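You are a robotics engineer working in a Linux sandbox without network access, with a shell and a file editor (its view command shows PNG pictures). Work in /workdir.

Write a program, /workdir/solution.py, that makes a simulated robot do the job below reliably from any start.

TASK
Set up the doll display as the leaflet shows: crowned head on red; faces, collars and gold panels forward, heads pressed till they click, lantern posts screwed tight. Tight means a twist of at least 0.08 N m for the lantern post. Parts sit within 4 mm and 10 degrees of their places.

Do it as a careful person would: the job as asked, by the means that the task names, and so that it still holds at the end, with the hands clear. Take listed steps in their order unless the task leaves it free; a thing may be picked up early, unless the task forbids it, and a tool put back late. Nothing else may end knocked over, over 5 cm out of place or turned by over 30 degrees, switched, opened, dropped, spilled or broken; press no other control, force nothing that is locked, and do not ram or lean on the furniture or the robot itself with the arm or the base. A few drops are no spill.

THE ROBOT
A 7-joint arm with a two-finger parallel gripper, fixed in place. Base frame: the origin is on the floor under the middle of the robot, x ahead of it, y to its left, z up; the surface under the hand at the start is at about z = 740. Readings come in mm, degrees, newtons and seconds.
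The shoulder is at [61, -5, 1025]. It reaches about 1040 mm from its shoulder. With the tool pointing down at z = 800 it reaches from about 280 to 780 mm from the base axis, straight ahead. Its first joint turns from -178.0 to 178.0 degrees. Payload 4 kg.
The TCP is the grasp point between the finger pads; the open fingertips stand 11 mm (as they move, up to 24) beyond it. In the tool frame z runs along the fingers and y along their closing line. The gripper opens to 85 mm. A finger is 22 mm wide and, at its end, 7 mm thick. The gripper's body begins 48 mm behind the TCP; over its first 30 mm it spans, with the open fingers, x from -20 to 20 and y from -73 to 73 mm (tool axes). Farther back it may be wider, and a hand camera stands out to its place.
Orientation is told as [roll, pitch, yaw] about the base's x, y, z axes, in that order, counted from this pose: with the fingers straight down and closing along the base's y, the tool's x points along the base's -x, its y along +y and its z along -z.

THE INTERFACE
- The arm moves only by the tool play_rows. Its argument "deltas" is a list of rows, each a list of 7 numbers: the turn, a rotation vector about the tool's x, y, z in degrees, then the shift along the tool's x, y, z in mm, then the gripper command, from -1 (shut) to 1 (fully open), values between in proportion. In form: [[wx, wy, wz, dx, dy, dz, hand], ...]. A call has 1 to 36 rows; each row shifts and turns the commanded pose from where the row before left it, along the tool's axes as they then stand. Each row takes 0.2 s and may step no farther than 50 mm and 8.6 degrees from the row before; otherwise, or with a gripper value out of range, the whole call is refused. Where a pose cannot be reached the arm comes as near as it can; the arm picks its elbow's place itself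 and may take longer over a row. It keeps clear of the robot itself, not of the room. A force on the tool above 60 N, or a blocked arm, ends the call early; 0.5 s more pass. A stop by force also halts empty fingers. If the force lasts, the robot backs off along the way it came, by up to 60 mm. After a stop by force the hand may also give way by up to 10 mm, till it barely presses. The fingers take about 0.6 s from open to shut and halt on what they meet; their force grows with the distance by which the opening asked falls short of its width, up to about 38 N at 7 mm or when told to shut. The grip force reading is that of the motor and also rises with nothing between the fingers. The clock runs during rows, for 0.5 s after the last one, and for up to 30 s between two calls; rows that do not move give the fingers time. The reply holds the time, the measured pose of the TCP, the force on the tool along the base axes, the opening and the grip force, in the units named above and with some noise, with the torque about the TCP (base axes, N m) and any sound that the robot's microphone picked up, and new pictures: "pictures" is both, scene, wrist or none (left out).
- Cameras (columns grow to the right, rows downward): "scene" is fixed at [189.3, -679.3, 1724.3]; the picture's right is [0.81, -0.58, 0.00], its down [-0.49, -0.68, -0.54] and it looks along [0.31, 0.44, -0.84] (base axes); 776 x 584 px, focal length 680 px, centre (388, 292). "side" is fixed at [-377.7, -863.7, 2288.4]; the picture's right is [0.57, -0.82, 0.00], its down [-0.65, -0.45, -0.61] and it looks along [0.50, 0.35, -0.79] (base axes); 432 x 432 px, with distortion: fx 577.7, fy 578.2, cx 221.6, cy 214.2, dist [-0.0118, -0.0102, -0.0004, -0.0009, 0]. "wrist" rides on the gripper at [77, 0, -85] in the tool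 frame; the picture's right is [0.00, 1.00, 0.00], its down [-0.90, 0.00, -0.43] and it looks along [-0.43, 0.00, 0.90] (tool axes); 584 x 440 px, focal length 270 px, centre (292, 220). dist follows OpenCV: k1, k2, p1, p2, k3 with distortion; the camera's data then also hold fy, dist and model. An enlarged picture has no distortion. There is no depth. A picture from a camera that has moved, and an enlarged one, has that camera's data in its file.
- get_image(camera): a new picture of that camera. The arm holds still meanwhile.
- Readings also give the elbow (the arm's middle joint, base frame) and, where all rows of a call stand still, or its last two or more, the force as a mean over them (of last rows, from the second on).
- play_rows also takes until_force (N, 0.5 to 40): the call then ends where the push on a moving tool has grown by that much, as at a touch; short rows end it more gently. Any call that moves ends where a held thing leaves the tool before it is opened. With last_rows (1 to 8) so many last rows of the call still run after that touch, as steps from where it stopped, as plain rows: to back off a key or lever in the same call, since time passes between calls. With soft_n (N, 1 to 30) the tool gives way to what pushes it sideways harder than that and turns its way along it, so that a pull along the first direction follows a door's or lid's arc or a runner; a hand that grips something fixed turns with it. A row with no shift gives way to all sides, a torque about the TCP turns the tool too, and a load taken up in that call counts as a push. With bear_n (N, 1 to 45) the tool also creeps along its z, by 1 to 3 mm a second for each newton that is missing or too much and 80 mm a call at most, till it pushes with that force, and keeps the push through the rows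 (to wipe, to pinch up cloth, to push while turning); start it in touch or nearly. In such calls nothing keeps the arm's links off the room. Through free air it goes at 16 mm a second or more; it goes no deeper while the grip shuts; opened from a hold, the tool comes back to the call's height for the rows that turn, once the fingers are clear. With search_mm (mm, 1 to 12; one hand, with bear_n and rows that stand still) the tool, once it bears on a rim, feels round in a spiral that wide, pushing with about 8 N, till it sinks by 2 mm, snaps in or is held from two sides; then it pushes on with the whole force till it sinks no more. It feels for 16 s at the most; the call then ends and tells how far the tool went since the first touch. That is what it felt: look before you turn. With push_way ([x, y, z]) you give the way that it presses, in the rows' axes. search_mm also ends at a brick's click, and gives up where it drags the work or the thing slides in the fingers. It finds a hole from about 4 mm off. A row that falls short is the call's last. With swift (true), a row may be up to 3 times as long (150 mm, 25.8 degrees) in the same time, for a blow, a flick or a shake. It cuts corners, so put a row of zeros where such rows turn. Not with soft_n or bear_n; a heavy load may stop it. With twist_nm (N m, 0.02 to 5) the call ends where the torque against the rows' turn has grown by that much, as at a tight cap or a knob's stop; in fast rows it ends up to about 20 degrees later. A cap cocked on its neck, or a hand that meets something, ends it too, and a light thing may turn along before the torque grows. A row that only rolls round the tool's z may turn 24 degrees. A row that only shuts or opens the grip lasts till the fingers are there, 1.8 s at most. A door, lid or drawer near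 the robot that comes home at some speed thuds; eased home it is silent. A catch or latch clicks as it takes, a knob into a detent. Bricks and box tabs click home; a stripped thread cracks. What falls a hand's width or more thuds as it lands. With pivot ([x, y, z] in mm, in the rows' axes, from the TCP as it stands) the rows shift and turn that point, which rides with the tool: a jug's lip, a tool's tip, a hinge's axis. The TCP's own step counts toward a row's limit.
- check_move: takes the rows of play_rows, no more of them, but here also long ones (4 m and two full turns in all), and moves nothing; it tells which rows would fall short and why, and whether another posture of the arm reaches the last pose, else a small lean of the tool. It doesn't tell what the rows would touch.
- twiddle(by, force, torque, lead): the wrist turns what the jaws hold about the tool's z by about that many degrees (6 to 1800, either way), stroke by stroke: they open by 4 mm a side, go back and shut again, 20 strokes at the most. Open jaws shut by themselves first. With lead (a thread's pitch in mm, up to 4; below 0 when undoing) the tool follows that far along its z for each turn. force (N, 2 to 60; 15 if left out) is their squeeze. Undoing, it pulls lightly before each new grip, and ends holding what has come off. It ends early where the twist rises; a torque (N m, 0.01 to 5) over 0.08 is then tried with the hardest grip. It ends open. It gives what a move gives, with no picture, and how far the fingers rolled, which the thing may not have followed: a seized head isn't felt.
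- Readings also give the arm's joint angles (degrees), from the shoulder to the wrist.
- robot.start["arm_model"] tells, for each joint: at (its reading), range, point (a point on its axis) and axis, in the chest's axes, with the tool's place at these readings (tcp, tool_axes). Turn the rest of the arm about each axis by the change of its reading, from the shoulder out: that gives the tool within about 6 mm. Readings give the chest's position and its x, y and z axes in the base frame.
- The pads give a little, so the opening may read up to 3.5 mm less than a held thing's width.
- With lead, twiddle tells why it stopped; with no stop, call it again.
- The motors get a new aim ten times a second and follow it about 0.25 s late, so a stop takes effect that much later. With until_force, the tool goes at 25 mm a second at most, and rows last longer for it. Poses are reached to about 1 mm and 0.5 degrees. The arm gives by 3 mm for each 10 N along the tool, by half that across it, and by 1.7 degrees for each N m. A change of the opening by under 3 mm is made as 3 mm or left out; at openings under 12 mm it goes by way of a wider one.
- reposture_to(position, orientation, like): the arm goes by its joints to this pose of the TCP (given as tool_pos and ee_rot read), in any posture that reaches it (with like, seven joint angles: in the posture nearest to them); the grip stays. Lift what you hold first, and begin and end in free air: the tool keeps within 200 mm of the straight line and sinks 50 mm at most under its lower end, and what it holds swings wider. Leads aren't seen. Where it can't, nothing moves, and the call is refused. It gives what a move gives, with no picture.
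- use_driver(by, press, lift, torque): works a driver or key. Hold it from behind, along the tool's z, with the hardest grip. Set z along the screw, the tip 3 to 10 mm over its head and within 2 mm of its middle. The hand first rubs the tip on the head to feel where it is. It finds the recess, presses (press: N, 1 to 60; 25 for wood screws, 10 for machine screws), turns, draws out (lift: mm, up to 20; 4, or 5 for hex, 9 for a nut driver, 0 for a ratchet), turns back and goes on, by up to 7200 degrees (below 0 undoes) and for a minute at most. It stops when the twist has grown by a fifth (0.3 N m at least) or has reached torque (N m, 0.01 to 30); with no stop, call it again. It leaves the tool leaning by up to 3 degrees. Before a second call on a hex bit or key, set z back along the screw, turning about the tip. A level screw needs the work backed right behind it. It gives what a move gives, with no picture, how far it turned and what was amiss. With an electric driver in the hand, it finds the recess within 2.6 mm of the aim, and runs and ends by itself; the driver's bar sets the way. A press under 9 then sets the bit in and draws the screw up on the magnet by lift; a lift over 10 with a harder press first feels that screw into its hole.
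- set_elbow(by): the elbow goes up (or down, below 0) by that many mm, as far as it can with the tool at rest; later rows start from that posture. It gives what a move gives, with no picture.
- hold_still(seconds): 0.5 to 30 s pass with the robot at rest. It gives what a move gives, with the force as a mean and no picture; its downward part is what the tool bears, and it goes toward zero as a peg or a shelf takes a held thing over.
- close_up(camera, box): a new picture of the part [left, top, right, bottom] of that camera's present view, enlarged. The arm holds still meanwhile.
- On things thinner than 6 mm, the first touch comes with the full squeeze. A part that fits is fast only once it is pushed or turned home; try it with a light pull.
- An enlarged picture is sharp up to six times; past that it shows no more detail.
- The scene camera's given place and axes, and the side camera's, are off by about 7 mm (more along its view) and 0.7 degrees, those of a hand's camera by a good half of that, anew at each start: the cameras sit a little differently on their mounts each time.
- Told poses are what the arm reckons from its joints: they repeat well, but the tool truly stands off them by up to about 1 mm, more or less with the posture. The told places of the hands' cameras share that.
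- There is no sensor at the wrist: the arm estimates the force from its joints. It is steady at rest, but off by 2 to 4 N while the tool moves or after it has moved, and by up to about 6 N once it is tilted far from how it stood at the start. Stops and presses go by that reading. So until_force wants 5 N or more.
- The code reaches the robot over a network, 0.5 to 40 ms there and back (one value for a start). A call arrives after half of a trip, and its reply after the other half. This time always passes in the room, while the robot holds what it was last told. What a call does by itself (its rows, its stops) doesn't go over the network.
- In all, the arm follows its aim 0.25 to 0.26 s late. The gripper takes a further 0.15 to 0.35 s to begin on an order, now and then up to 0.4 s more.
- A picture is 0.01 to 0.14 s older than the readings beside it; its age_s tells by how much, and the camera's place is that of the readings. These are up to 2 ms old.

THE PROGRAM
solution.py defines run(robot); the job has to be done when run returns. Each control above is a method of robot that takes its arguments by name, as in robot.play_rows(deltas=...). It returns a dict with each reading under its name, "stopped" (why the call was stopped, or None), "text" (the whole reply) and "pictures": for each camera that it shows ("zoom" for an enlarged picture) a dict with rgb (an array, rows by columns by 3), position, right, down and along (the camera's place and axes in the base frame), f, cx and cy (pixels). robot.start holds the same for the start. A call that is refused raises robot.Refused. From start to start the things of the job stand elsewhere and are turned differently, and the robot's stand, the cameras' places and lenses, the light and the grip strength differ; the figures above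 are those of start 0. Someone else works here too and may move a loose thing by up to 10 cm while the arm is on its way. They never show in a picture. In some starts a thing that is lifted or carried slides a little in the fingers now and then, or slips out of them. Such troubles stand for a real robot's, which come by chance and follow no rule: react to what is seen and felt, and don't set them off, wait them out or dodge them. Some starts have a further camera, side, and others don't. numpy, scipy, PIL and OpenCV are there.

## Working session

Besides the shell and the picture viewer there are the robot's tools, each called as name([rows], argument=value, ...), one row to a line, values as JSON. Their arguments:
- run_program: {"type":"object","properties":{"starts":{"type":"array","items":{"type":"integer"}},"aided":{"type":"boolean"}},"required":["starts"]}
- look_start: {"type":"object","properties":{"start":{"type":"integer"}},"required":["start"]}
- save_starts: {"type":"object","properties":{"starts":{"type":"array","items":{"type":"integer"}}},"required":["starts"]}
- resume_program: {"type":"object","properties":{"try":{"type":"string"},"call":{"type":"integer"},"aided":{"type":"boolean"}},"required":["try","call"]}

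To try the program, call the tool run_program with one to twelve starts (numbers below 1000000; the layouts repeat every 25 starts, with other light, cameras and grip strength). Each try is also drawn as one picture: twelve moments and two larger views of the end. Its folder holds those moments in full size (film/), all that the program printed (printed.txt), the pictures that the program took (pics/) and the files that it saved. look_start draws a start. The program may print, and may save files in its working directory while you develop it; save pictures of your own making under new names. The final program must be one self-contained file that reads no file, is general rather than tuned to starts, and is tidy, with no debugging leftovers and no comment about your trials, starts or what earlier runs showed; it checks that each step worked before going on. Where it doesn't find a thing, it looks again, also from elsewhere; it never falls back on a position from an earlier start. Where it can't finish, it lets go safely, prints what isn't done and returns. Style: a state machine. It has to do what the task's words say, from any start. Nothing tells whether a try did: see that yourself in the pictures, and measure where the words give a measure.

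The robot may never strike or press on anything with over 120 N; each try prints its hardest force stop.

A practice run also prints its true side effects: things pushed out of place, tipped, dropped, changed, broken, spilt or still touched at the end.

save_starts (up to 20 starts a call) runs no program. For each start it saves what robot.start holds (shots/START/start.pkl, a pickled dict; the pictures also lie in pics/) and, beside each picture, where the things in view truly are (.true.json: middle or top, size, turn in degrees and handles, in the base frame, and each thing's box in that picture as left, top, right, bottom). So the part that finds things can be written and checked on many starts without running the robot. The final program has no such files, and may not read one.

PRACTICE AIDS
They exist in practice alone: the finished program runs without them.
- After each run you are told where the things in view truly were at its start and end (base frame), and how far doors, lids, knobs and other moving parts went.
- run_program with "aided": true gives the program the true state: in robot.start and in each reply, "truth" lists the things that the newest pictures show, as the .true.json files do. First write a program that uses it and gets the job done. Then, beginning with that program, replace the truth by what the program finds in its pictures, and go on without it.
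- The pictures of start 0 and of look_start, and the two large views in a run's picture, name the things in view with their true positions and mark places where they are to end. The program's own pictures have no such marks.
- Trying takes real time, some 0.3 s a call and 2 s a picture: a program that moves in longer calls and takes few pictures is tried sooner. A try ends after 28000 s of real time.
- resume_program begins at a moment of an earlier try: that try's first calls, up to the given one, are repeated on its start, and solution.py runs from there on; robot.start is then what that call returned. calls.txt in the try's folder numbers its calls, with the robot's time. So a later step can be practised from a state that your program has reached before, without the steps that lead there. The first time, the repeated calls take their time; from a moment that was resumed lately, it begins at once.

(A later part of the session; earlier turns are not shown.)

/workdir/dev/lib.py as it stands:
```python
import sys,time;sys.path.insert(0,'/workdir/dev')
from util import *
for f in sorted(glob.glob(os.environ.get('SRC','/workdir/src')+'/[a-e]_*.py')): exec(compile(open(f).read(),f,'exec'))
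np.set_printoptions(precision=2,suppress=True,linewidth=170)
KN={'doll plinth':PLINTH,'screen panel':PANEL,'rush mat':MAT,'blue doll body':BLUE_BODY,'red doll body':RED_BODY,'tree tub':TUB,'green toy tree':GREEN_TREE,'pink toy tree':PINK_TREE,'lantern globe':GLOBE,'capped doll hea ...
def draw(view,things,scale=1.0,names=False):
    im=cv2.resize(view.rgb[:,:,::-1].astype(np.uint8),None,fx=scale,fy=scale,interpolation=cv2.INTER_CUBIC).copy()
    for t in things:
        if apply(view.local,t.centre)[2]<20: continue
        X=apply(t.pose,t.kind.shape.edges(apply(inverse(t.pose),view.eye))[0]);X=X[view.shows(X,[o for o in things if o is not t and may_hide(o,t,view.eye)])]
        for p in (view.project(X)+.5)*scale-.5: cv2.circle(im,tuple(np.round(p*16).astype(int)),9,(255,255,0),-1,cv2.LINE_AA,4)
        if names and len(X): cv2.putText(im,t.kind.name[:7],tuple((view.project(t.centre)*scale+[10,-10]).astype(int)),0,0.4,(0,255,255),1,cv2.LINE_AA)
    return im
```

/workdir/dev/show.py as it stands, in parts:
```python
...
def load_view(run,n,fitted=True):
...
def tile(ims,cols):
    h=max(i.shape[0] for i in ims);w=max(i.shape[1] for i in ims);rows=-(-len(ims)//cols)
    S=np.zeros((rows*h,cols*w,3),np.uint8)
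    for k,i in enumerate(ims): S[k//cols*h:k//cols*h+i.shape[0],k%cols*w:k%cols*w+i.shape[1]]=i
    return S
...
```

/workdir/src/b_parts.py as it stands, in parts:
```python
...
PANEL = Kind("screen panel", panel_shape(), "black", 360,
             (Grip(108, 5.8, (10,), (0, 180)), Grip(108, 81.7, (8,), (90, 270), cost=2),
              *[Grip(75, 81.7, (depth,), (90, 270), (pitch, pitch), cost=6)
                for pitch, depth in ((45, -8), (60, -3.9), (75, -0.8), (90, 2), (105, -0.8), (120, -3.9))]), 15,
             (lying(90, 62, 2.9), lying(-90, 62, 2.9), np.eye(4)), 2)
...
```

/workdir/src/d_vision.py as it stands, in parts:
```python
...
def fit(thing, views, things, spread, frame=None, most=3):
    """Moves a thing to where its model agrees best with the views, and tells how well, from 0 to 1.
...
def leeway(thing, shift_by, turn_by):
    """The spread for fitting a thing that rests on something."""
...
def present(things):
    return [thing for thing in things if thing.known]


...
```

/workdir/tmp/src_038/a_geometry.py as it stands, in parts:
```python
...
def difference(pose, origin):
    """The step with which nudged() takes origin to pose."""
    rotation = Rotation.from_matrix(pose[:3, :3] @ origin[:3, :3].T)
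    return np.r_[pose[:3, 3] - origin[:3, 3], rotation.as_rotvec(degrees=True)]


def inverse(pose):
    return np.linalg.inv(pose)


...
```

```bash
cd /workdir
cat dev/brief.sh; for s in 514 521; do echo == $s; grep -v "set_e\|== choose\|play_\|== recover\|repos" runs/039_start$s/log.txt | cut -c1-150 | sed -n '1,75p'; done
```

```text
# brief.sh RUN [from] [to] : the log without the routine lines
awk -v a=${2:-0} -v b=${3:-99999} '$1>=a && $1<=b' /workdir/runs/$1/log.txt | grep -v '== \(choose\|plan\|approach\|grip\|carry\|insert\|release\|verify\|recover\)' | grep -v 'play_   F\|set_e\|play_ 9.0\|  fit plinth' | sed -e 's/stopped in row.*//; s/view \[[0-9]*\] moved//; s/q3 .*[0-9]  //; s/Tz [-0-9.]* //; s/  */ /g; s/\[ /[/g; s/play_ //; s/ -\?0\. / 0 /g; s/ -\?0\. / 0 /g' | cut -c1-130
== 514
   0     0 == survey tub
   0     0 == unwind tub
  35    69   lost [] askew [] cpu 16.3 mount [-0.1 -0.9  1.9  0.   0.1  0. ]
  35    69 == plan screen panel
  35    69   plan plinth w 5.8 gaps (18.8, 27.8) cost 1.6 tilt 15 15 cpu 0.0
  35    69 == approach screen panel
  38    75   best_fit rack q=0.6 view [38] moved [ 0.2  0.  -0.  -0.   0.  -0.1]
  39    75   pinpoint screen panel q=0.85 view [39] moved [ 0.4 -0.2  0.  -0.   0.   0.4]
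  39    75 == grip screen panel
  42    79   INJECT drop at lift 35
  45    84   !! Trouble('it slipped out of the fingers') 
  47    86 == search screen panel
  54    95   fit_slotted screen panel q=0.82 view [50, 52, 54] moved [0.5 0.1 0.2 0.  0.  0.3]
  54    95   fit_slotted screen panel q=0.81 view [50, 52, 54] moved [ 0.5  0.   0.1 -0.  -0.   0.2]
  54    95   lost [] askew [] cpu 0.5 mount [-0.1 -0.9  1.9  0.   0.1  0. ]
  54    95 == plan screen panel
  54    95   plan plinth w 5.8 gaps (18.8, 27.8) cost 1.6 tilt 15 15 cpu 0.0
  54    95 == approach screen panel
  57   100   best_fit rack q=0.6 view [57] moved [ 0.1 -0.2 -0.   0.  -0.   0.1]
  58   100   pinpoint screen panel q=0.87 view [58] moved [ 0.1  0.3 -0.  -0.   0.  -0. ]
  58   100 == grip screen panel
  63   107 == carry screen panel
  65   111   best_fit plinth q=0.8 view [65] moved [ 0.   0.3  0.   0.  -0.  -0.1]
  65   111 == slot_in screen panel
  70   121 == release screen panel
  72   123 == verify screen panel
  75   127   best_fit plinth q=0.79 view [75] moved [-0.  -0.6  0.  -0.   0.   0.1]
  76   127   fit_slotted screen panel q=0.81 view [76] moved [-0.  -0.5  0.   0.  -0.   0. ]
  76   127 == plan screen panel
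  76   127   plan plinth w 5.8 gaps (27.8, 27.8) cost 0.4 tilt 0 0 cpu 0.0
  76   127 == approach screen panel
  78   132   best_fit rack q=0.69 view [78] moved [ 0.1  0.5  0.   0.  -0.   0.3]
  79   132   pinpoint screen panel q=0.81 view [79] moved [ 0.2 -0.3  0.   0.   0.   0.1]
  79   132 == grip screen panel
  82   136   INJECT drop at lift 39
  85   140   !! Trouble('it slipped out of the fingers') 
  86   141 == search screen panel
  93   149   fit_slotted screen panel q=0.05 view [89, 91, 93] moved [ 2.4 -1.3 -3.5 -2.7 -4.9  0.3]
  93   149   fit_slotted screen panel q=0.0 view [89, 91, 93] moved [ 0.  0. -0. -0.  0.  0.]
  93   149   fit_slotted screen panel q=0.17 view [89, 91, 93] moved [-0.2 -0.3 -0.3  0.  -0.5  0.3]
  93   149   fit_slotted screen panel q=0.19 view [89, 91, 93] moved [ 0.8 -0.2  0.1  0.1 -1.2 -0.3]
 145   210   fit_slotted screen panel q=0.07 view [89, 91, 93] moved [ 2.6 -3.3 -2.7 -5.7 -4.4  0.2]
 145   210   fit_slotted screen panel q=0.0 view [89, 91, 93] moved [ 0.  0. -0. -0.  0.  0.]
 145   210   fit_slotted screen panel q=0.16 view [89, 91, 93] moved [-0.1 -0.3 -0.3  0.  -0.6  0.3]
 145   210   fit_slotted screen panel q=0.19 view [89, 91, 93] moved [ 0.8 -0.2  0.1  0.2 -1.2 -0.3]
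 171   248   lost ['screen panel'] askew [] cpu 25.6 mount [-0.1 -0.9  1.9  0.   0.1  0. ]
 171   248   !! Trouble('it or the plinth was not found') 
 171   248 == search screen panel
 195   277   fit_slotted screen panel q=0.14 view [173, 175, 177] moved [-0.4 -0.3 -3.1  1.5 -0.1  0. ]
 195   277   fit_slotted screen panel q=0.2 view [173, 175, 177] moved [-0.  -0.2  0.3  1.7 -0.4 -0.1]
 195   277   fit_slotted screen panel q=0.17 view [173, 175, 177] moved [ 1.2  0.1 -3.4  7.6 -0.8  0.2]
 195   277   fit_slotted screen panel q=0.22 view [173, 175, 177] moved [  4.  -11.2  -5.1   1.9  -2.4   0. ]
 223   316   lost ['screen panel'] askew [] cpu 13.4 mount [-0.1 -0.9  1.9  0.   0.1  0. ]
 223   316   !! Trouble('it or the plinth was not found') 
 223   316 == search screen panel
 247   347   fit_slotted screen panel q=0.1 view [225, 227, 229] moved [-1.1  7.  -4.6  0.6 -1.  -0.1]
 247   347   fit_slotted screen panel q=0.12 view [225, 227, 229] moved [-1.   6.2 -4.1  0.3 -1.1 -0.1]
 247   347   fit_slotted screen panel q=0.17 view [225, 227, 229] moved [  4.  -12.4  -3.2   4.   -1.1   0.1]
 247   347   fit_slotted screen panel q=0.2 view [225, 227, 229] moved [  4.2 -12.1  -3.5   4.2  -1.4   0.2]
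 276   388   lost ['screen panel'] askew [] cpu 12.8 mount [-0.1 -0.9  1.9  0.   0.1  0. ]
 276   388   !! Trouble('it or the plinth was not found') 
 276   388 == search screen panel
 300   419   fit_slotted screen panel q=0.07 view [278, 280, 282] moved [-0.6  9.9 -0.7  3.  -0.3 -0.1]
 300   419   fit_slotted screen panel q=0.12 view [278, 280, 282] moved [-1.1  9.  -1.4  3.4  0.2 -0. ]
 300   419   fit_slotted screen panel q=0.14 view [278, 280, 282] moved [  2.7 -10.1  -2.9   8.3   0.9   0.5]
 300   419   fit_slotted screen panel q=0.16 view [278, 280, 282] moved [  2.5 -10.   -3.    8.4   1.    0.3]
 329   461   lost ['screen panel'] askew [] cpu 13.6 mount [-0.1 -0.9  1.9  0.   0.1  0. ]
 329   461   !! Trouble('it or the plinth was not found') 
 329   461 == search screen panel
 353   491   fit_slotted screen panel q=0.0 view [331, 333, 335] moved [ 0.  0. -0. -0.  0.  0.]
 353   491   fit_slotted screen panel q=0.04 view [331, 333, 335] moved [-0.3 -0.3 -0.   0.  -0.3  0.1]
 353   491   fit_slotted screen panel q=0.1 view [331, 333, 335] moved [  3.5 -13.5  -1.6   3.9   0.2   0.4]
 353   491   fit_slotted screen panel q=0.11 view [331, 333, 335] moved [  4.5 -14.6  -1.    3.3  -0.7   0.6]
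 381   532   lost ['screen panel'] askew [] cpu 13.0 mount [-0.1 -0.9  1.9  0.   0.1  0. ]
 381   532   !! Trouble('it or the plinth was not found') 
== 521
   0     0 == survey tub
   0     0 == unwind tub
  35    63   lost [] askew [] cpu 17.3 mount [-1.2 -1.1  0.6 -0.   0.   0.5]
  35    63 == plan screen panel
  35    63   plan plinth w 5.8 gaps (18.8, 27.8) cost 3.2 tilt 30 30 cpu 0.0
  35    63 == approach screen panel
  38    70   best_fit rack q=0.66 view [38] moved [ 1.  -0.1  0.  -0.   0.  -0.1]
  39    70   pinpoint screen panel q=0.9 view [39] moved [ 0.4  0.2  0.  -0.   0.   0. ]
  39    70 == grip screen panel
  42    74   INJECT drop at lift 39
  45    78   !! Trouble('it slipped out of the fingers') 
  46    79 == search screen panel
  53    87   fit_slotted screen panel q=0.17 view [49, 51, 53] moved [ 2.2 -1.5 -1.5 -5.3 -3.1  0.6]
  53    87   fit_slotted screen panel q=0.19 view [49, 51, 53] moved [ 2.1  0.3  0.1  0.3 -1.5 -0.1]
 106   150   fit_slotted screen panel q=0.17 view [49, 51, 53] moved [ 1.8  1.8 -1.4 -3.8 -2.6  0.2]
 106   150   fit_slotted screen panel q=0.19 view [49, 51, 53] moved [ 2.1  0.3  0.2  0.3 -1.5 -0.1]
 135   187   lost ['screen panel'] askew [] cpu 25.1 mount [-1.2 -1.1  0.6 -0.   0.   0.5]
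 135   187   !! Trouble('it or the plinth was not found') 
 136   190 == search screen panel
 160   216   fit_slotted screen panel q=0.16 view [138, 140, 142] moved [ 2.  -2.1 -4.8  6.1 -0.7 -0.4]
 160   216   fit_slotted screen panel q=0.22 view [138, 140, 142] moved [ 1.7  0.4 -0.   0.5 -2.2 -0.3]
 188   254   lost ['screen panel'] askew [] cpu 14.3 mount [-1.2 -1.1  0.6 -0.   0.   0.5]
 188   254   !! Trouble('it or the plinth was not found') 
 188   254 == search screen panel
 213   283   fit_slotted screen panel q=0.17 view [190, 192, 194] moved [ 1.   0.4 -3.8  2.8 -0.8  0.2]
 213   283   fit_slotted screen panel q=0.22 view [190, 192, 194] moved [ 4.  -9.2 -0.3  2.6 -1.1 -0. ]
 222   297   found screen panel [606.5 292.2 791. ] lean 155 hd 14 askew [216, 219, 222]
 222   297   pinpoint screen panel q=0.53 view [216, 219, 222] moved [-0.4  0.  -0.1 -0.1 -0.7  0. ]
 222   297   lost [] askew ['screen panel'] cpu 9.9 mount [-1.2 -1.1  0.6 -0.   0.   0.5]
 222   297 == plan screen panel
 222   297   plan pluck Grip(height=np.float64(58.35937500000004), width=np.float64(81.7925850116661), depths=(np.float64(9.0),), yaws=(), pitches=(0,
 222   297 == approach screen panel
 225   304   fit screen panel q=0.57 view [225] moved [-0.3 -0.2  1.  -0.1  0.9  0.1]
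 225   304 == grip screen panel
 229   309 == plan screen panel
 229   309   plan put_down Grip(height=np.float64(58.35937500000004), width=np.float64(81.7925850116661), depths=(np.float64(9.0),), yaws=(), pitches=
 229   309 == put_down screen panel
 234   320 == search screen panel
 241   329   fit_slotted screen panel q=0.0 view [237, 239, 241] moved [0. 0. 0. 0. 0. 0.]
 241   329   fit_slotted screen panel q=0.0 view [237, 239, 241] moved [ 0.  0.  0. -0.  0.  0.]
 241   329   found screen panel [612.4 539.8 742.7] lean 90 hd 180  [237, 239, 241]
 250   340   found screen panel [612.5 539.8 743.3] lean 90 hd 180  [244, 247, 250]
 250   340   pinpoint screen panel q=0.88 view [244, 247, 250] moved [-0.   0.   0.1  0.   0.   0. ]
 250   340   lost [] askew [] cpu 5.2 mount [-1.2 -1.1  0.6 -0.   0.   0.5]
 250   340   INJECT drag
 250   340 == drag screen panel
 250   340   drag from [612.5 539.8 743.4] 0 to [470.3 529.6 743.4] -11 tilt 20
 254   352 == search screen panel
 261   360   fit_slotted screen panel q=0.0 view [257, 259, 261] moved [0. 0. 0. 0. 0. 0.]
 261   360   fit_slotted screen panel q=0.04 view [257, 259, 261] moved [  4.8 -11.6   0.7  -4.8  -2.8   0. ]
 261   360   found screen panel [584.5 538.3 743. ] lean 90 hd -2  [257, 259, 261]
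 270   371   found screen panel [584.7 538.5 742.7] lean 90 hd -2  [264, 267, 270]
 270   371   pinpoint screen panel q=0.89 view [264, 267, 270] moved [-0.  -0.  -0.1 -0.  -0.   0. ]
 270   371   lost [] askew [] cpu 5.0 mount [-1.2 -1.1  0.6 -0.   0.   0.5]
 270   371 == plan screen panel
 270   371   plan table w 81.7 gaps (85.0, 85.0) cost 13.5 tilt 15 15 cpu 0.4
 270   371 == approach screen panel
 272   375   best_fit screen panel q=0.86 view [272] moved [ 0.8  0.1  1.2  0.   0.6 -0.1]
 273   375   pinpoint screen panel q=0.86 view [273] moved [ 0.4  0.5  0.2 -0.  -0.1  0. ]
 273   375 == grip screen panel
 278   382 == carry screen panel
 282   390   fit_held screen panel q=0.91 view [282] moved [-1.1  0.   1.   0.1  0.4 -0. ]
 282   390 == insert screen panel
 285   394 == release screen panel
 287   396 == plan screen panel
 287   396   plan table w 81.7 gaps (85.0, 85.0) cost 13.2 tilt 30 60 cpu 0.1
 287   396 == approach screen panel
 289   404   best_fit screen panel q=0.9 view [289] moved [ 0.4  1.3 -0.  -0.1  0.2  0.3]
 290   404   pinpoint screen panel q=0.91 view [290] moved [ 0.1 -0.  -0.2 -0.1  0.2 -0. ]
 290   404 == grip screen panel
 295   410 == carry screen panel
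 298   416   fit_held screen panel q=0.93 view [298] moved [ 0.4 -0.   0.6 -0.1  0.1 -0.1]
 298   416 == insert screen panel
 301   419 == release screen panel
 303   422 == plan screen panel
```

```bash
cd /workdir; for s in 502 506 507 513 515 521 524; do echo == $s; grep -A14 "INJECT drop at lift" runs/039_start$s/log.txt | grep "INJECT\|fit_slotted" | cut -c1-120 | awk '/INJECT/{print;next} {split($6,q,"="); if (q[2]>0.3) print}'; grep "drag from\|found" runs/039_start$s/log.txt | grep -A2 "drag from" | cut -c1-120; done; python dev/show.py 039_start514 3 0.9 89 91 93 039_start521 49 51 53
```

```text
== 502
  42    76   INJECT drop at lift 19
  53    89   fit_slotted screen panel q=0.79 view [49, 51, 53] moved [-0.6 -1.5  0.  -0.  -0.2 -0.3]
  53    89   fit_slotted screen panel q=0.53 view [49, 51, 53] moved [-0.1 -1.5 -0.3 -0.2 -0.4 -0.4]
  81   129   INJECT drop at lift 26
  92   142   fit_slotted screen panel q=0.71 view [88, 90, 92] moved [-0.2  2.2  9.7  7.5 -3.5  0.1]
  92   142   fit_slotted screen panel q=0.51 view [88, 90, 92] moved [-0.8  2.7  9.5  7.7 -3.2  0.2]
 205   292   drag from [ 309.4 -520.1  743.5] -150 to [ 388.5 -405.4  743.5] -141 tilt 0
 225   321   found screen panel [ 317.3 -510.3  743.2] lean 90 hd 31  [219, 222, 225]
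== 506
  43    80   INJECT drop at lift 24
  54    93   fit_slotted screen panel q=0.74 view [50, 52, 54] moved [ 1.2 -1.   0.  -0.3 -0.4  0. ]
  54    93   fit_slotted screen panel q=0.55 view [50, 52, 54] moved [ 1.1 -0.7 -0.  -0.2 -0.4 -0. ]
  83   133   INJECT drop at lift 27
  94   146   fit_slotted screen panel q=0.67 view [90, 92, 94] moved [ 1.9 -2.5 -0.2 -0.7 -0.9  0.2]
  94   146   fit_slotted screen panel q=0.52 view [90, 92, 94] moved [ 0.7 -1.5 -0.3 -0.3 -0.4  0.1]
 189   279   drag from [ 591.2 -438.   743. ] 90 to [ 465.3 -425.9  743. ] 82 tilt 0
 199   298   found screen panel [ 591.4 -437.5  742.8] lean 90 hd 90  [195, 197, 199]
 208   308   found screen panel [ 591.4 -437.9  742.6] lean 90 hd 90  [202, 205, 208]
== 507
  42    74   INJECT drop at lift 23
  53    86   fit_slotted screen panel q=0.76 view [49, 51, 53] moved [ 0.5  0.3 -0.  -0.1 -0.1 -0. ]
  53    86   fit_slotted screen panel q=0.57 view [49, 51, 53] moved [ 0.5  0.1 -0.2 -0.2 -0.1 -0. ]
  79   124   INJECT drop at lift 22
  90   138   fit_slotted screen panel q=0.72 view [86, 88, 90] moved [ 0.9 -0.3 -0.2 -0.4 -0.4 -0. ]
  90   138   fit_slotted screen panel q=0.56 view [86, 88, 90] moved [ 0.8 -0.3 -0.4 -0.4 -0.3 -0.1]
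== 513
  43    76   INJECT drop at lift 26
  54    89   fit_slotted screen panel q=0.69 view [50, 52, 54] moved [-0.  -0.2 -0.6  0.1  0.1  0.4]
  54    89   fit_slotted screen panel q=0.5 view [50, 52, 54] moved [ 0.3 -0.3 -0.7 -0.  -0.1  0.4]
  96   153   INJECT drop at lift 23
 107   167   fit_slotted screen panel q=0.65 view [103, 105, 107] moved [-0.6 -0.8 -0.4  0.2  0.3 -0.2]
 107   167   fit_slotted screen panel q=0.5 view [103, 105, 107] moved [-0.2 -0.7 -0.7  0.3  0.  -0.2]
 216   339   drag from [860.7 113.2 742.4] -5 to [787.8  99.5 742.4] -5 tilt 30
 227   360   found screen panel [806.2 101.2 742.3] lean 90 hd -5  [223, 225, 227]
 236   373   found screen panel [806.1 101.3 742.7] lean 90 hd 175  [230, 233, 236]
 236   373   drag from [806.1 101.3 742.6] -5 to [790.7  88.3 742.6] 24 tilt 10
 246   389   found screen panel [806.3 101.1 742.5] lean 90 hd -5  [242, 244, 246]
 255   401   found screen panel [806.1 101.1 742.3] lean 90 hd 175  [249, 252, 255]
 255   401   drag from [806.1 101.1 742.2] -5 to [805.  100.8 742.2] 12 tilt 10
 266   419   found screen panel [806.5 101.3 742.3] lean 90 hd -5  [262, 264, 266]
 276   431   found screen panel [806.5 101.3 742.1] lean 90 hd 175  [270, 273, 276]
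== 515
  42    74   INJECT drop at lift 35
  54    87   fit_slotted screen panel q=0.83 view [50, 52, 54] moved [ 0.9  0.3 -0.6  0.2 -0.1  0. ]
  54    87   fit_slotted screen panel q=0.83 view [50, 52, 54] moved [ 0.6  0.1 -0.7  0.2 -0.   0.1]
  91   134   INJECT drop at lift 18
 102   149   fit_slotted screen panel q=0.84 view [98, 100, 102] moved [ 0.8  0.4 -0.7  0.6 -0.3 -0.1]
 102   149   fit_slotted screen panel q=0.84 view [98, 100, 102] moved [ 0.3  0.2 -0.7  0.5 -0.1 -0.2]
 186   279   drag from [419.8 560.1 742.9] 150 to [384.5 426.9 742.9] 143 tilt 0
 197   298   found screen panel [403.6 480.  742.7] lean 90 hd -38  [193, 195, 197]
 206   310   found screen panel [403.2 480.1 742.6] lean 90 hd -38  [200, 203, 206]
== 521
  42    74   INJECT drop at lift 39
 420   618   INJECT drop at lift 23
 431   631   fit_slotted screen panel q=0.8 view [427, 429, 431] moved [ 0.2 -2.3  5.8 -6.1 -1.2 -0.5]
 431   631   fit_slotted screen panel q=0.82 view [427, 429, 431] moved [ 0.6 -3.3  5.9 -6.4 -1.4 -0.5]
 250   340   drag from [612.5 539.8 743.4] 0 to [470.3 529.6 743.4] -11 tilt 20
 261   360   found screen panel [584.5 538.3 743. ] lean 90 hd -2  [257, 259, 261]
 270   371   found screen panel [584.7 538.5 742.7] lean 90 hd -2  [264, 267, 270]
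== 524
  73   112   INJECT drop at lift 18
  84   127   fit_slotted screen panel q=0.8 view [80, 82, 84] moved [ 0.1  0.5  0.  -0.   0.1  0.2]
  84   127   fit_slotted screen panel q=0.69 view [80, 82, 84] moved [ 0.4  0.2  0.  -0.2  0.   0.2]
 136   202   INJECT drop at lift 30
 147   215   fit_slotted screen panel q=0.75 view [143, 145, 147] moved [-1.1  0.7 -0.2  0.6  0.6 -0.1]
 147   215   fit_slotted screen panel q=0.64 view [143, 145, 147] moved [-0.3 -0.1 -0.1  0.3  0.2 -0.2]
```

View /tmp/s.png

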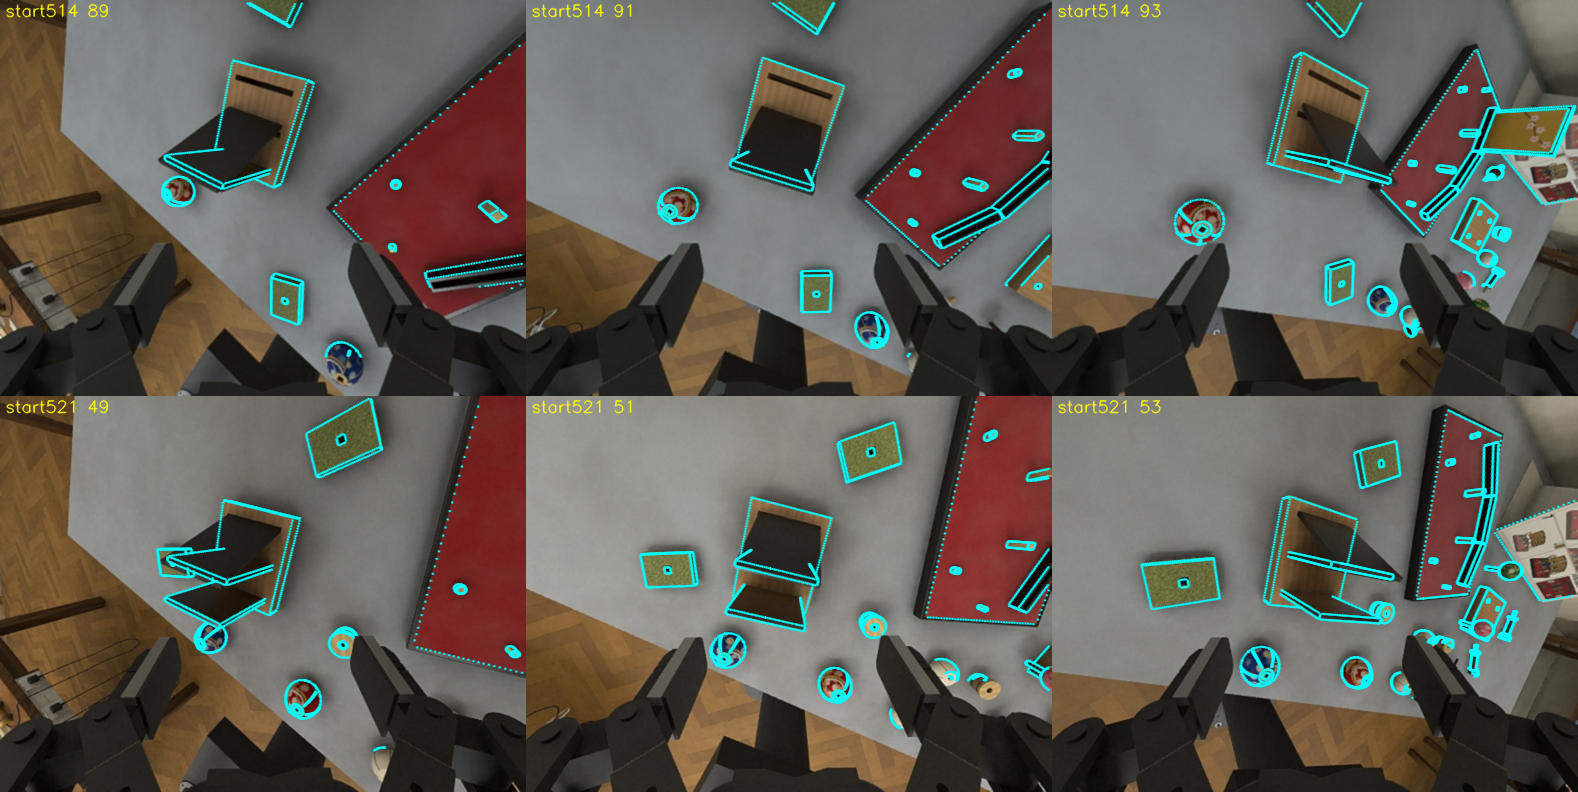

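```bash
cd /workdir; grep -A4 "drag from" runs/039_start506/log.txt runs/039_start515/log.txt | cut -c1-170; bash dev/brief.sh 039_start513 140 216 | grep -v fit_slotted; echo; bash dev/brief.sh 039_start502 125 410 | grep -v "fit_slotted.*q=0.[0-2]"
```

```text
runs/039_start506/log.txt: 189   279   drag from [ 591.2 -438.   743. ] 90 to [ 465.3 -425.9  743. ] 82 tilt 0
runs/039_start506/log.txt- 191   286     play_ 7.0  F [-2.3, 0.0, 5.3] Tz -0.07 gap 30.7 q3 -6.1   
runs/039_start506/log.txt- 192   289 == search screen panel
runs/039_start506/log.txt- 194   292     play_   F [0.5, -2.5, 1.0] Tz 0.15 gap 85.2 q3 -7.8   
runs/039_start506/log.txt- 199   298   fit_slotted screen panel q=0.0 view [195, 197, 199] moved [ 0.  0.  0.  0. -0.  0.]
--
runs/039_start515/log.txt: 186   279   drag from [419.8 560.1 742.9] 150 to [384.5 426.9 742.9] 143 tilt 0
runs/039_start515/log.txt- 188   281     play_ 7.0  F [-0.4, -1.2, 2.2] Tz -0.02 gap 30.0 q3 -1.0   stopped in row 9: the force on the tool changed by
runs/039_start515/log.txt- 190   290 == search screen panel
runs/039_start515/log.txt- 192   293     play_   F [0.0, -0.5, 1.0] Tz -0.11 gap 84.7 q3 -2.1   
runs/039_start515/log.txt- 197   298   fit_slotted screen panel q=0.1 view [193, 195, 197] moved [ 1.  -1.3 -4.5 -3.  -1.7  0.1]
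 145 226 lost [] askew [] cpu 1.3 mount [0.9 -0.5 11.7 -0.2 0.3 0 ]
 145 226 plan plinth w 5.8 gaps (27.8, 27.8) cost 0.4 tilt 6 0 cpu 0.0
 147 229 best_fit rack q=0.7 [-0.3 0.1 0 0 0 -0.2]
 148 229 pinpoint screen panel q=0.83 [-0.1 0 0 0 0 0.1]
 154 240 INJECT drop [663.7 124. 938. ]
 156 244 !! Trouble('it slipped out of the fingers') 
 157 245 == search screen panel
 173 266 found screen panel [675.8 114.7 826.3] lean 0 hd 171 [167, 170, 173]
 173 266 pinpoint screen panel q=0.62 view [167, 170, 173] moved [-0.1 0.2 0 0 0 -0.3]
 173 266 lost [] askew [] cpu 7.5 mount [0.9 -0.5 11.7 -0.2 0.3 0 ]
 173 266 plan plinth w 5.8 gaps (27.8, 27.8) cost -1.1 tilt 0 0 cpu 0.0
 175 273 best_fit screen panel q=0.78 [-0.8 0.6 0 0 0 1.5]
 176 273 pinpoint screen panel q=0.81 [-0.3 0.4 0 0 0 0.3]
 183 290 best_fit plinth q=0.76 [0.5 0.1 0 0 0 -0.1]
 183 290 == slot_in screen panel
 184 290 14.0 [2. 0.6 33.3 0.2 -15.2 -0.1] F [1.1, -1.0, 0.7] gap 6.0 
 186 294 7.0 [5.5 0.7 21.1 0 -14.9 0.3] F [1.5, 0.1, 3.1] gap 6.0 
 188 299 7.0 [0.7 1.5 14.8 0.4 -0.2 0.5] F [2.2, 0.4, 2.9] gap 6.0 
 189 302 !! Trouble('it did not go into its place') 
 190 303 plan plinth w 5.8 gaps (27.8, 27.8) cost 0.0 tilt 3 3 cpu 0.0
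 192 304 best_fit plinth q=0.78 [-0.1 -0.2 0 0 0 0 ]
 192 304 == slot_in screen panel
 192 304 !! Trouble('there is no room to lean it') 
 193 306 plan plinth w 5.8 gaps (27.8, 27.8) cost 0.0 tilt 3 3 cpu 0.0
 195 307 best_fit plinth q=0.78 [-0.1 0.1 0 0 0 0 ]
 195 307 == slot_in screen panel
 195 307 !! Trouble('there is no room to lean it') 
 196 308 plan put_down Grip(height=108, width=5.8, depths=(10,), yaws=(0, 180), pitches=(0, 135), cants=(0,), cost=0) (27.8, 27.8)
 196 308 == put_down screen panel
 198 316 7.0 [122.8 239. -18.3 7.2 -31.6 126.3] F [0.3, -1.9, 1.2] gap 6.0 
 200 322 == search screen panel
 207 330 found screen panel [860.8 113. 742.4] lean 90 hd -5 [203, 205, 207]
 216 339 found screen panel [860.7 113.2 742.5] lean 90 hd -5 [210, 213, 216]
 216 339 pinpoint screen panel q=0.88 view [210, 213, 216] moved [0. 0 -0.2 0 0 0 ]
 216 339 lost [] askew [] cpu 6.4 mount [0.9 -0.5 11.7 -0.2 0.3 0 ]
 216 339 INJECT drag
 216 339 == drag screen panel
 216 339 drag from [860.7 113.2 742.4] -5 to [787.8 99.5 742.4] -5 tilt 30

 138 210 found screen panel [504.7 189.2 826.3] lean 0 hd -81 [132, 135, 138]
 138 210 pinpoint screen panel q=0.74 view [132, 135, 138] moved [0. 0.1 0 0 0 -0.1]
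 138 210 lost [] askew [] cpu 6.2 mount [2.2 -1.8 -0.4 0.5 -0.1 -0.3]
 138 210 plan plinth w 5.8 gaps (27.8, 27.8) cost 0.0 tilt 0 0 cpu 0.0
 140 215 best_fit screen panel q=0.69 [14.2 -5.1 0 0 0 1. ]
 141 215 pinpoint screen panel q=0.73 [-0. 0 0 0 0 0.6]
 141 215 plan plinth w 5.8 gaps (27.8, 27.8) cost 0.0 tilt 0 0 cpu 0.0
 143 217 best_fit screen panel q=0.62 [0.6 -0.2 0 0 0 0.6]
 144 217 pinpoint screen panel q=0.64 [0.3 0 0 0 0 -0.1]
 151 224 best_fit plinth q=0.81 [-0. 0.1 0 0 0 0 ]
 151 224 == slot_in screen panel
 152 224 14.0 [-2.4 -0.6 35. -0.2 15. 0.2] F [1.2, -1.7, 0.0] gap 6.0 
 154 227 7.0 [-4. -0.1 28.4 -0.1 14.6 0.2] F [-0.1, -1.7, 0.1] gap 6.0 
 155 229 14.0 [-1.9 0.6 34.1 0.3 15.3 -0.1] F [1.4, -1.2, -0.9] gap 6.0 
 157 230 7.0 [-3.7 1.6 28.2 0.1 14.8 -0.1] F [0.1, -1.3, 0.2] gap 6.0 
 158 232 14.0 [-1.6 -0.6 34.1 -0.3 15.1 -0.1] F [0.8, -1.9, -1.0] gap 6.0 
 160 234 7.0 [-4.5 -1.3 28.1 0.1 14.8 -0.2] F [1.0, -1.5, 0.1] gap 6.0 
 161 235 14.0 [-2.9 1.6 34.5 -0.1 15.6 0.4] F [1.0, -1.6, -1.1] gap 6.0 
 163 237 7.0 [-4.7 2.3 28. 0.2 14.8 -0.1] F [0.8, -1.9, 0.1] gap 6.0 
 164 239 14.0 [-1.2 -1.1 34.1 0.1 14.9 -0.1] F [1.3, -1.7, -1.0] gap 6.0 
 166 240 7.0 [-5. -3.2 28. -0.4 15.1 -0.1] F [1.4, -2.4, -2.1] gap 6.0 
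 167 242 14.0 [-1.6 3. 33.9 0 14.9 0.4] F [0.9, -2.2, -1.7] gap 6.0 
 169 244 7.0 [-4.2 2.7 27.4 0.1 14.8 -0.1] F [0.5, -2.2, -0.9] gap 6.0 
 170 245 14.0 [-2.5 -2.6 34. 0.2 15.4 -0.1] F [1.6, -1.9, -2.0] gap 6.0 
 172 247 7.0 [-4.7 -2.2 27.3 0 14.9 -0.1] F [1.4, -2.0, -0.9] gap 6.0 
 173 250 !! Trouble('it did not go into its place') 
 174 251 plan plinth w 5.8 gaps (27.8, 27.8) cost -0.1 tilt 15 0 cpu 0.0
 176 256 best_fit plinth q=0.78 [0. -0.3 0 0 0 0 ]
 176 256 == slot_in screen panel
 176 256 !! Trouble('there is no room to lean it') 
 177 258 plan plinth w 5.8 gaps (27.8, 27.8) cost -0.1 tilt 0 0 cpu 0.0
 179 260 best_fit plinth q=0.81 [0. 0 0 0 0 0.]
 179 260 == slot_in screen panel
 179 260 !! Trouble('there is no room to lean it') 
 180 261 plan table w 5.8 gaps (27.8, 27.8) cost -0.1 tilt 0 0 cpu 0.0
 183 268 14.0 [-0.8 -0.3 2.3 -0.1 0.1 0.1] F [1.8, 0.1, -0.3] gap 6.0 
 185 270 7.0 [-0.4 -0.1 0 -0.1 0.1 0.1] F [1.0, 1.2, 3.4] gap 6.0 
 187 274 plan plinth w 5.8 gaps (27.8, 27.8) cost 0.6 tilt 0 0 cpu 0.0
 189 275 == search screen panel
 205 292 found screen panel [309.4 -520.1 743.2] lean 90 hd -150 [199, 202, 205]
 205 292 pinpoint screen panel q=0.72 view [199, 202, 205] moved [0. 0 0.3 0 0 0 ]
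 205 292 lost [] askew [] cpu 5.4 mount [2.2 -1.8 -0.4 0.5 -0.1 -0.3]
 205 292 INJECT drag
 205 292 == drag screen panel
 205 292 drag from [309.4 -520.1 743.5] -150 to [388.5 -405.4 743.5] -141 tilt 0
 207 297 7.0 F [1.7, -0.7, 1.1] gap 29.5 
 209 304 == search screen panel
 225 321 found screen panel [317.3 -510.3 743.2] lean 90 hd 31 [219, 222, 225]
 225 321 pinpoint screen panel q=0.73 view [219, 222, 225] moved [-0. 0 0.3 0.1 -0.1 0 ]
 225 321 lost [] askew [] cpu 5.5 mount [2.2 -1.8 -0.4 0.5 -0.1 -0.3]
 225 321 plan rack w 81.7 gaps (85.0, 85.0) cost 12.4 tilt 30 60 cpu 0.1
 227 327 best_fit screen panel q=0.87 [0.1 -0.2 0.1 0.2 -0.3 0 ]
 228 327 pinpoint screen panel q=0.92 [0.3 -0.3 -0.4 0 0 0 ]
 236 343 best_fit rack q=0.57 [-11.5 -0.4 0 0 0 0.8]
 237 343 fit_held screen panel q=0.88 [-1.4 -0.4 -0.1 0.1 -0.3 0.3]
 237 343 plan rack w 81.7 gaps (85.0, 85.0) cost 5.0 tilt 60 60 cpu 0.0
 239 345 best_fit rack q=0.54 [-0.1 -0.2 0 0 0 -0.2]
 240 345 fit_held screen panel q=0.89 [0.1 0 0.1 0 0.1 0 ]
 240 345 == slot_in screen panel
 241 345 14.0 [2.1 1. 41.3 0.1 -14.9 0 ] F [1.5, -3.9, -1.5] gap 82.0 
 243 348 7.0 [4.9 -0.4 35.5 0.1 -14.9 -0.1] F [0.1, -2.8, 0.4] gap 82.0 
 244 350 14.0 [2.2 0.9 40.9 -0.1 -15.3 -0.1] F [-0.1, -3.6, -1.6] gap 82.0 
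 246 352 7.0 [3.7 1.2 35.1 0 -14.4 0.3] F [0.5, -3.7, 0.6] gap 82.0 
 247 354 14.0 [2. -1.1 41.1 0 -15.4 -0.2] F [0.2, -3.5, -1.0] gap 82.0 
 249 355 7.0 [4.4 -0.9 35.5 0 -14.6 0 ] F [0.8, -2.1, 1.6] gap 82.0 
 250 357 14.0 [2.7 1.8 40.5 -0.1 -15.7 0.1] F [0.2, -3.2, -0.4] gap 82.0 
 252 359 7.0 [3.2 2.1 35.3 0.1 -14.4 0.2] F [0.3, -3.4, 1.4] gap 82.0 
 253 360 14.0 [2.9 -2.1 40.5 0 -15.5 -0.3] F [-0.2, -3.1, -1.3] gap 82.0 
 255 362 7.0 [3.7 -1.4 35.5 0.2 -14.7 0.1] F [-0.4, -3.6, 0.4] gap 82.0 
 256 364 14.0 [2. 2. 40.7 -0.2 -15.2 0.1] F [0.0, -4.8, -1.9] gap 82.0 
 258 366 7.0 [4.4 3.1 35.7 -0.1 -15. -0.3] F [0.4, -4.9, -1.3] gap 82.0 
 259 367 14.0 [1.9 -3.2 40.6 -0.1 -15. 0.2] F [1.2, -5.0, -1.8] gap 82.0 
 261 369 7.0 [4.1 -2.2 35.6 -0.1 -15. 0.1] F [0.0, -3.8, -0.8] gap 82.0 
 262 372 !! Trouble('it did not go into its place') 
 262 372 plan rack w 81.7 gaps (85.0, 85.0) cost 5.0 tilt 61 60 cpu 0.0
 264 374 best_fit rack q=0.53 [0.1 0.2 0 0 0 -0.2]
 265 374 fit_held screen panel q=0.89 [-0.9 0 -1.9 -0.1 -1.3 0 ]
 265 374 == slot_in screen panel
 266 374 14.0 [2.1 0.2 40.7 0.2 -15.2 -0.2] F [0.5, -5.1, -1.0] gap 82.0 
 268 377 7.0 [3.5 -0.4 35.5 -0.2 -14.7 0.2] F [1.7, -3.3, 0.8] gap 82.0 
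 269 379 14.0 [3.6 1.1 40.5 -0.1 -15.4 0 ] F [2.8, -3.0, -1.1] gap 82.0 
 271 380 7.0 [2.8 0.6 35.6 0.3 -14.9 0 ] F [1.0, -2.7, -0.2] gap 82.0 
 272 382 14.0 [2.9 -0.6 40.7 0.2 -14.9 0.1] F [1.0, -3.2, -2.5] gap 82.0 
 274 384 7.0 [3.5 -0.8 35.6 -0.2 -14.7 -0.4] F [1.5, -2.7, -1.4] gap 82.0 
 275 386 14.0 [2.9 2.3 40.9 0 -15.3 0 ] F [1.2, -3.1, -2.5] gap 82.0 
 277 387 7.0 [3.3 1.9 35.7 0.3 -14.8 0.1] F [1.2, -3.0, -1.4] gap 82.0 
 278 389 14.0 [2.3 -3.1 41.1 -0.4 -15.1 0.2] F [1.9, -3.8, -2.0] gap 82.0 
 280 390 7.0 [3.5 -1. 35.5 0.3 -14.8 0.2] F [0.1, -3.0, 0.8] gap 82.0 
 281 392 14.0 [2.9 2.5 40.8 -0.1 -15.3 -0.3] F [0.9, -3.7, -1.6] gap 82.0 
 283 394 7.0 [3.6 2.5 35.6 0.2 -14.7 0.2] F [0.5, -3.0, 0.0] gap 82.0 
 284 396 14.0 [2. -2.1 40.8 -0.1 -15.2 -0.2] F [1.1, -2.7, -1.7] gap 82.0 
 286 398 7.0 [4.5 -2.8 35.6 0 -14.9 0.2] F [-0.6, -2.7, -0.3] gap 82.0 
 287 401 !! Trouble('it did not go into its place') 
 287 401 plan rack w 81.7 gaps (85.0, 85.0) cost 5.1 tilt 63 61 cpu 0.0
 289 402 best_fit rack q=0.57 [0. 0 0 0 0 -0.2]
 290 402 fit_held screen panel q=0.9 [-0.8 0 -1.7 0 -1.2 0 ]
 290 402 == slot_in screen panel
 291 402 14.0 [2.2 0.2 40.2 -0.1 -15. -0.2] F [0.5, -3.6, -2.8] gap 82.0 
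 293 405 7.0 [3.8 -0.5 35.5 -0.1 -14.8 -0.1] F [0.3, -3.6, -2.1] gap 82.0 
 294 407 14.0 [2.9 1.1 41. 0.2 -15.4 0.3] F [0.2, -2.9, -3.7] gap 82.0 
 295 408 7.0 [4.1 1.3 35.8 0.4 -15. 0.1] F [0.7, -3.8, -0.9] gap 82.0 
 296 410 14.0 [2.2 -1.1 40.8 -0.4 -15. 0.2] F [0.7, -3.7, -1.7] gap 82.0 
 297 411 7.0 [3.9 -0.3 35.6 0 -14.7 0.3] F [-0.1, -2.8, -0.3] gap 82.0 
 298 413 14.0 [2.1 1. 41.1 -0.4 -15.2 -0.3] F [1.1, -2.5, -2.6] gap 82.0 
 300 414 7.0 [3.9 2.3 35.9 0.6 -15.1 0.2] F [1.8, -2.8, 0.2] gap 82.0 
 301 416 14.0 [1.8 -2.5 40.5 -0.4 -15. 0 ] F [1.8, -3.6, -0.7] gap 82.0 
 303 418 7.0 [3.9 -1. 35.6 0.2 -15. 0 ] F [1.4, -2.9, 0.3] gap 82.0 
 304 420 14.0 [2.1 2.3 41.2 -0.3 -15. -0.3] F [1.7, -3.6, -2.1] gap 82.0 
 305 420 7.0 [3.5 2.3 35.7 -0.3 -15. -0.3] F [2.0, -2.7, 0.1] gap 82.0 
 306 422 14.0 [2.2 -3.8 41.1 -0.3 -15. -0.3] F [2.3, -3.1, -2.2] gap 82.0 
 307 423 7.0 [3.8 -2.7 35.4 0.3 -14.8 0.1] F [0.8, -3.6, -1.0] gap 82.0 
 308 426 !! Trouble('it did not go into its place') 
 308 426 plan table w 81.7 gaps (85.0, 85.0) cost 5.2 tilt 64 63 cpu 0.0
 313 438 fit_held screen panel q=0.89 [-0.7 -0.1 -1.1 0.1 -0.9 0 ]
 314 438 14.0 [0.2 -0.4 2.8 0 -0.1 -0.1] F [-0.3, -3.2, -2.4] gap 82.0 
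 315 440 7.0 [0.4 -0.3 -0.3 0.1 0 0 ] F [-1.0, -3.3, 1.9] gap 82.0 
 317 443 plan plinth w 5.8 gaps (27.8, 27.8) cost -0.1 tilt 0 0 cpu 0.0
 320 450 best_fit screen panel q=0.0 [0. 0 0 0 0 0.]
 321 450 pinpoint screen panel q=0.02 [0.1 0.2 0 0 0 0.1]
 321 450 pinpoint screen panel q=0.48 [0. 0.1 -0.3 -0.1 0.1 0 ]
 321 450 pinpoint screen panel q=0.43 [0.2 0 0 0 0 0 ]
 321 450 plan rack w 81.7 gaps (85.0, 85.0) cost 14.0 tilt 30 60 cpu 0.1
 324 456 best_fit screen panel q=0.89 [21.8 12.2 0.5 0.2 -0.4 -0.1]
 325 456 pinpoint screen panel q=0.93 [-107.6 -61.9 -0.7 0.6 0.3 -180. ]
 325 456 plan table w 81.7 gaps (85.0, 85.0) cost 11.0 tilt 0 0 cpu 0.7
 328 460 best_fit screen panel q=0.9 [-0.1 0.1 -0.3 0.2 -0.3 0.1]
 329 460 pinpoint screen panel q=0.87 [-0.5 -0.2 0.3 -0.3 0.4 0 ]
 336 472 fit_held screen panel q=0.71 [-0.2 0 0 0 0.1 -0.1]
 337 472 14.0 [-0.8 -3.4 -0.6 -0.2 -0.1 0.3] F [0.7, 0.6, -0.9] gap 82.0 
 339 474 7.0 [-0.1 0.6 -0.4 0 -0.1 -0.2] F [1.7, -1.5, 1.0] gap 82.0 
 341 478 plan rack w 81.7 gaps (85.0, 85.0) cost 13.9 tilt 30 60 cpu 0.1
 343 484 best_fit screen panel q=0.9 [0.8 -0.4 0.1 0 -0.3 0 ]
 344 484 pinpoint screen panel q=0.93 [0.6 0 -0.3 0 0.1 0 ]
 351 501 best_fit rack q=0.55 [0. 0 0 0 0 -0.1]
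 352 501 fit_held screen panel q=0.89 [-0.2 0.4 0 -0.2 0 -0.1]
 352 501 == slot_in screen panel
 353 501 14.0 [2.4 -0.7 42.2 0 -14.9 0 ] F [1.8, -4.2, -2.0] gap 82.0 
 355 504 7.0 [3.4 0.3 35.7 0.1 -14.6 0.1] F [2.1, -4.1, 0.5] gap 82.0 
 356 506 14.0 [2.2 0.3 41.1 -0.4 -15.4 -0.3] F [1.1, -4.0, -0.7] gap 82.0 
 358 509 7.0 [4. 1.9 35.6 0.7 -14.8 0.2] F [0.4, -5.2, 0.1] gap 82.0 
 359 510 14.0 [2.2 -1.3 40.8 -0.5 -15.2 -0.1] F [0.4, -4.9, -0.5] gap 82.0 
 361 512 7.0 [3.7 -0.5 35.6 0.2 -14.9 0.3] F [0.3, -4.3, 0.0] gap 82.0 
 362 514 14.0 [2.6 1.3 41.6 -0.2 -15.4 -0.2] F [0.1, -3.7, -2.1] gap 82.0 
 363 516 7.0 [3. 0.9 35.9 0 -15. -0.1] F [0.1, -4.5, 0.6] gap 82.0 
 364 518 14.0 [2.5 -1.4 41.3 -0.1 -15.1 -0.1] F [0.5, -5.1, -0.9] gap 82.0 
 366 519 7.0 [4.1 -2.1 35.6 0.1 -14.9 -0.1] F [0.6, -4.9, 0.8] gap 82.0 
 367 521 14.0 [2.2 3.6 41.3 -0.1 -15.4 0.4] F [0.2, -5.5, -1.2] gap 82.0 
 369 523 7.0 [4.7 2.7 35.6 0.1 -14.7 -0.1] F [0.2, -4.0, -0.5] gap 82.0 
 370 525 14.0 [1.8 -2.4 41. -0.3 -15.2 -0.2] F [0.6, -3.7, -2.2] gap 82.0 
 372 526 7.0 [3.6 -2.8 35.2 0.4 -14.4 0.3] F [0.2, -4.2, -0.7] gap 82.0 
 373 530 !! Trouble('it did not go into its place') 
 373 530 plan rack w 81.7 gaps (85.0, 85.0) cost 4.9 tilt 61 60 cpu 0.0
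 375 532 best_fit rack q=0.55 [0.1 0.2 0 0 0 -0.1]
 376 532 fit_held screen panel q=0.89 [-0.8 0 -1.3 0.1 -1.1 0 ]
 376 532 == slot_in screen panel
 377 532 14.0 [2.1 0.1 40. 0.1 -15.1 -0.1] F [1.3, -3.6, -2.1] gap 82.0 
 379 535 7.0 [4.8 -0.4 36. 0.1 -15.1 -0.1] F [0.7, -3.2, -0.9] gap 82.0 
 380 537 14.0 [1.8 1.2 40.1 0 -15.2 -0.1] F [1.1, -3.6, -1.8] gap 82.0 
 382 538 7.0 [4.1 0.7 35.6 -0.3 -14.9 0.4] F [0.0, -1.9, 0.7] gap 82.0 
 383 540 14.0 [2.5 -1.1 40.3 0 -15.1 0 ] F [0.8, -2.7, -1.1] gap 82.0 
 385 542 7.0 [4.3 -0.6 35.6 0.2 -14.9 -0.1] F [1.6, -2.9, 0.5] gap 82.0 
 386 544 14.0 [1.8 2.2 40.4 0.2 -14.9 -0.2] F [1.2, -2.9, -1.4] gap 82.0 
 388 546 7.0 [4.4 1.6 35.3 -0.2 -14.8 -0.1] F [0.5, -3.6, 0.2] gap 82.0 
 389 547 14.0 [1.9 -2. 40.7 -0.1 -15.5 -0.1] F [1.1, -3.5, -1.2] gap 82.0 
 391 550 7.0 [4.8 -0.6 35.1 0.3 -14.4 0.4] F [1.0, -5.1, 0.2] gap 82.0 
 392 552 14.0 [0.5 1.1 41.6 -0.4 -15.4 -0.1] F [0.7, -3.7, -1.7] gap 82.0 
 394 555 7.0 [4.7 3.5 35.4 0.6 -14.7 -0.1] F [0.7, -3.2, -1.2] gap 82.0 
 395 556 14.0 [2.7 -2.8 41.4 -0.4 -15.4 0 ] F [-0.1, -3.0, -1.9] gap 82.0 
 397 558 7.0 [3. -3. 35. 0.2 -14.3 0 ] F [1.1, -2.8, -1.0] gap 82.0 
 398 561 !! Trouble('it did not go into its place') 
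 398 561 == give_up screen panel
 398 561 == put_down screen panel
 401 572 7.0 [756.3 266.4 1.8 -44.3 97.4 -98.5] F [-0.5, -1.0, -1.5] gap 82.0 
 404 580 == report screen panel
 404 580 end real 834 cpu 57
```

```bash
cd /workdir/dev; cat > t_free.py <<'E'
from show import *
ims=[]
for a in sys.argv[1:]:
    run,ns,nx=a.split(':');V=[load_view(run,int(n),False)[0] for n in ns.split(',')];T=load_view(run,int(nx),False)[1]
    p=[t for t in T if t.kind is PANEL and t.holder is None and t.known][0];T=present(T);P=p.pose
    print(a,'rest q %.2f'%fit(p,V,T,leeway(p,1,3)),(inverse(T[0].pose)@p.pose)[:3,3]);p.askew=True
    for s in (3,6,10):
        p.pose=P;q=fit(p,V,T,leeway(p,s,s));print('  free',s,'q %.2f'%q,difference(inverse(P)@p.pose,np.eye(4)))
    ims+=[draw(v,[p],.9) for v in V]
cv2.imwrite('/tmp/s.png',tile(ims,3))
E
python t_free.py 039_start513:167,170,173:175 039_start502:132,135,138:140
```

```text
039_start513:167,170,173:175 rest q 0.63 [-77.63  67.49   0.  ]
  free 3 q 0.65 [ 3.22  3.14 -0.06  1.5  -2.67  0.7 ]
  free 6 q 0.71 [12.7  11.39  2.74  5.11 -7.36  2.08]
  free 10 q 0.71 [12.54  9.41  1.96  4.28 -6.8   1.71]
039_start502:132,135,138:140 rest q 0.74 [87.79 55.96  0.  ]
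  free 3 q 0.74 [ 0.28 -0.56  0.4  -0.32 -0.16  0.03]
  free 6 q 0.74 [ 0.16 -0.45  0.47 -0.29 -0.1  -0.02]
  free 10 q 0.74 [-0.05 -0.1   0.5  -0.13  0.   -0.01]
```

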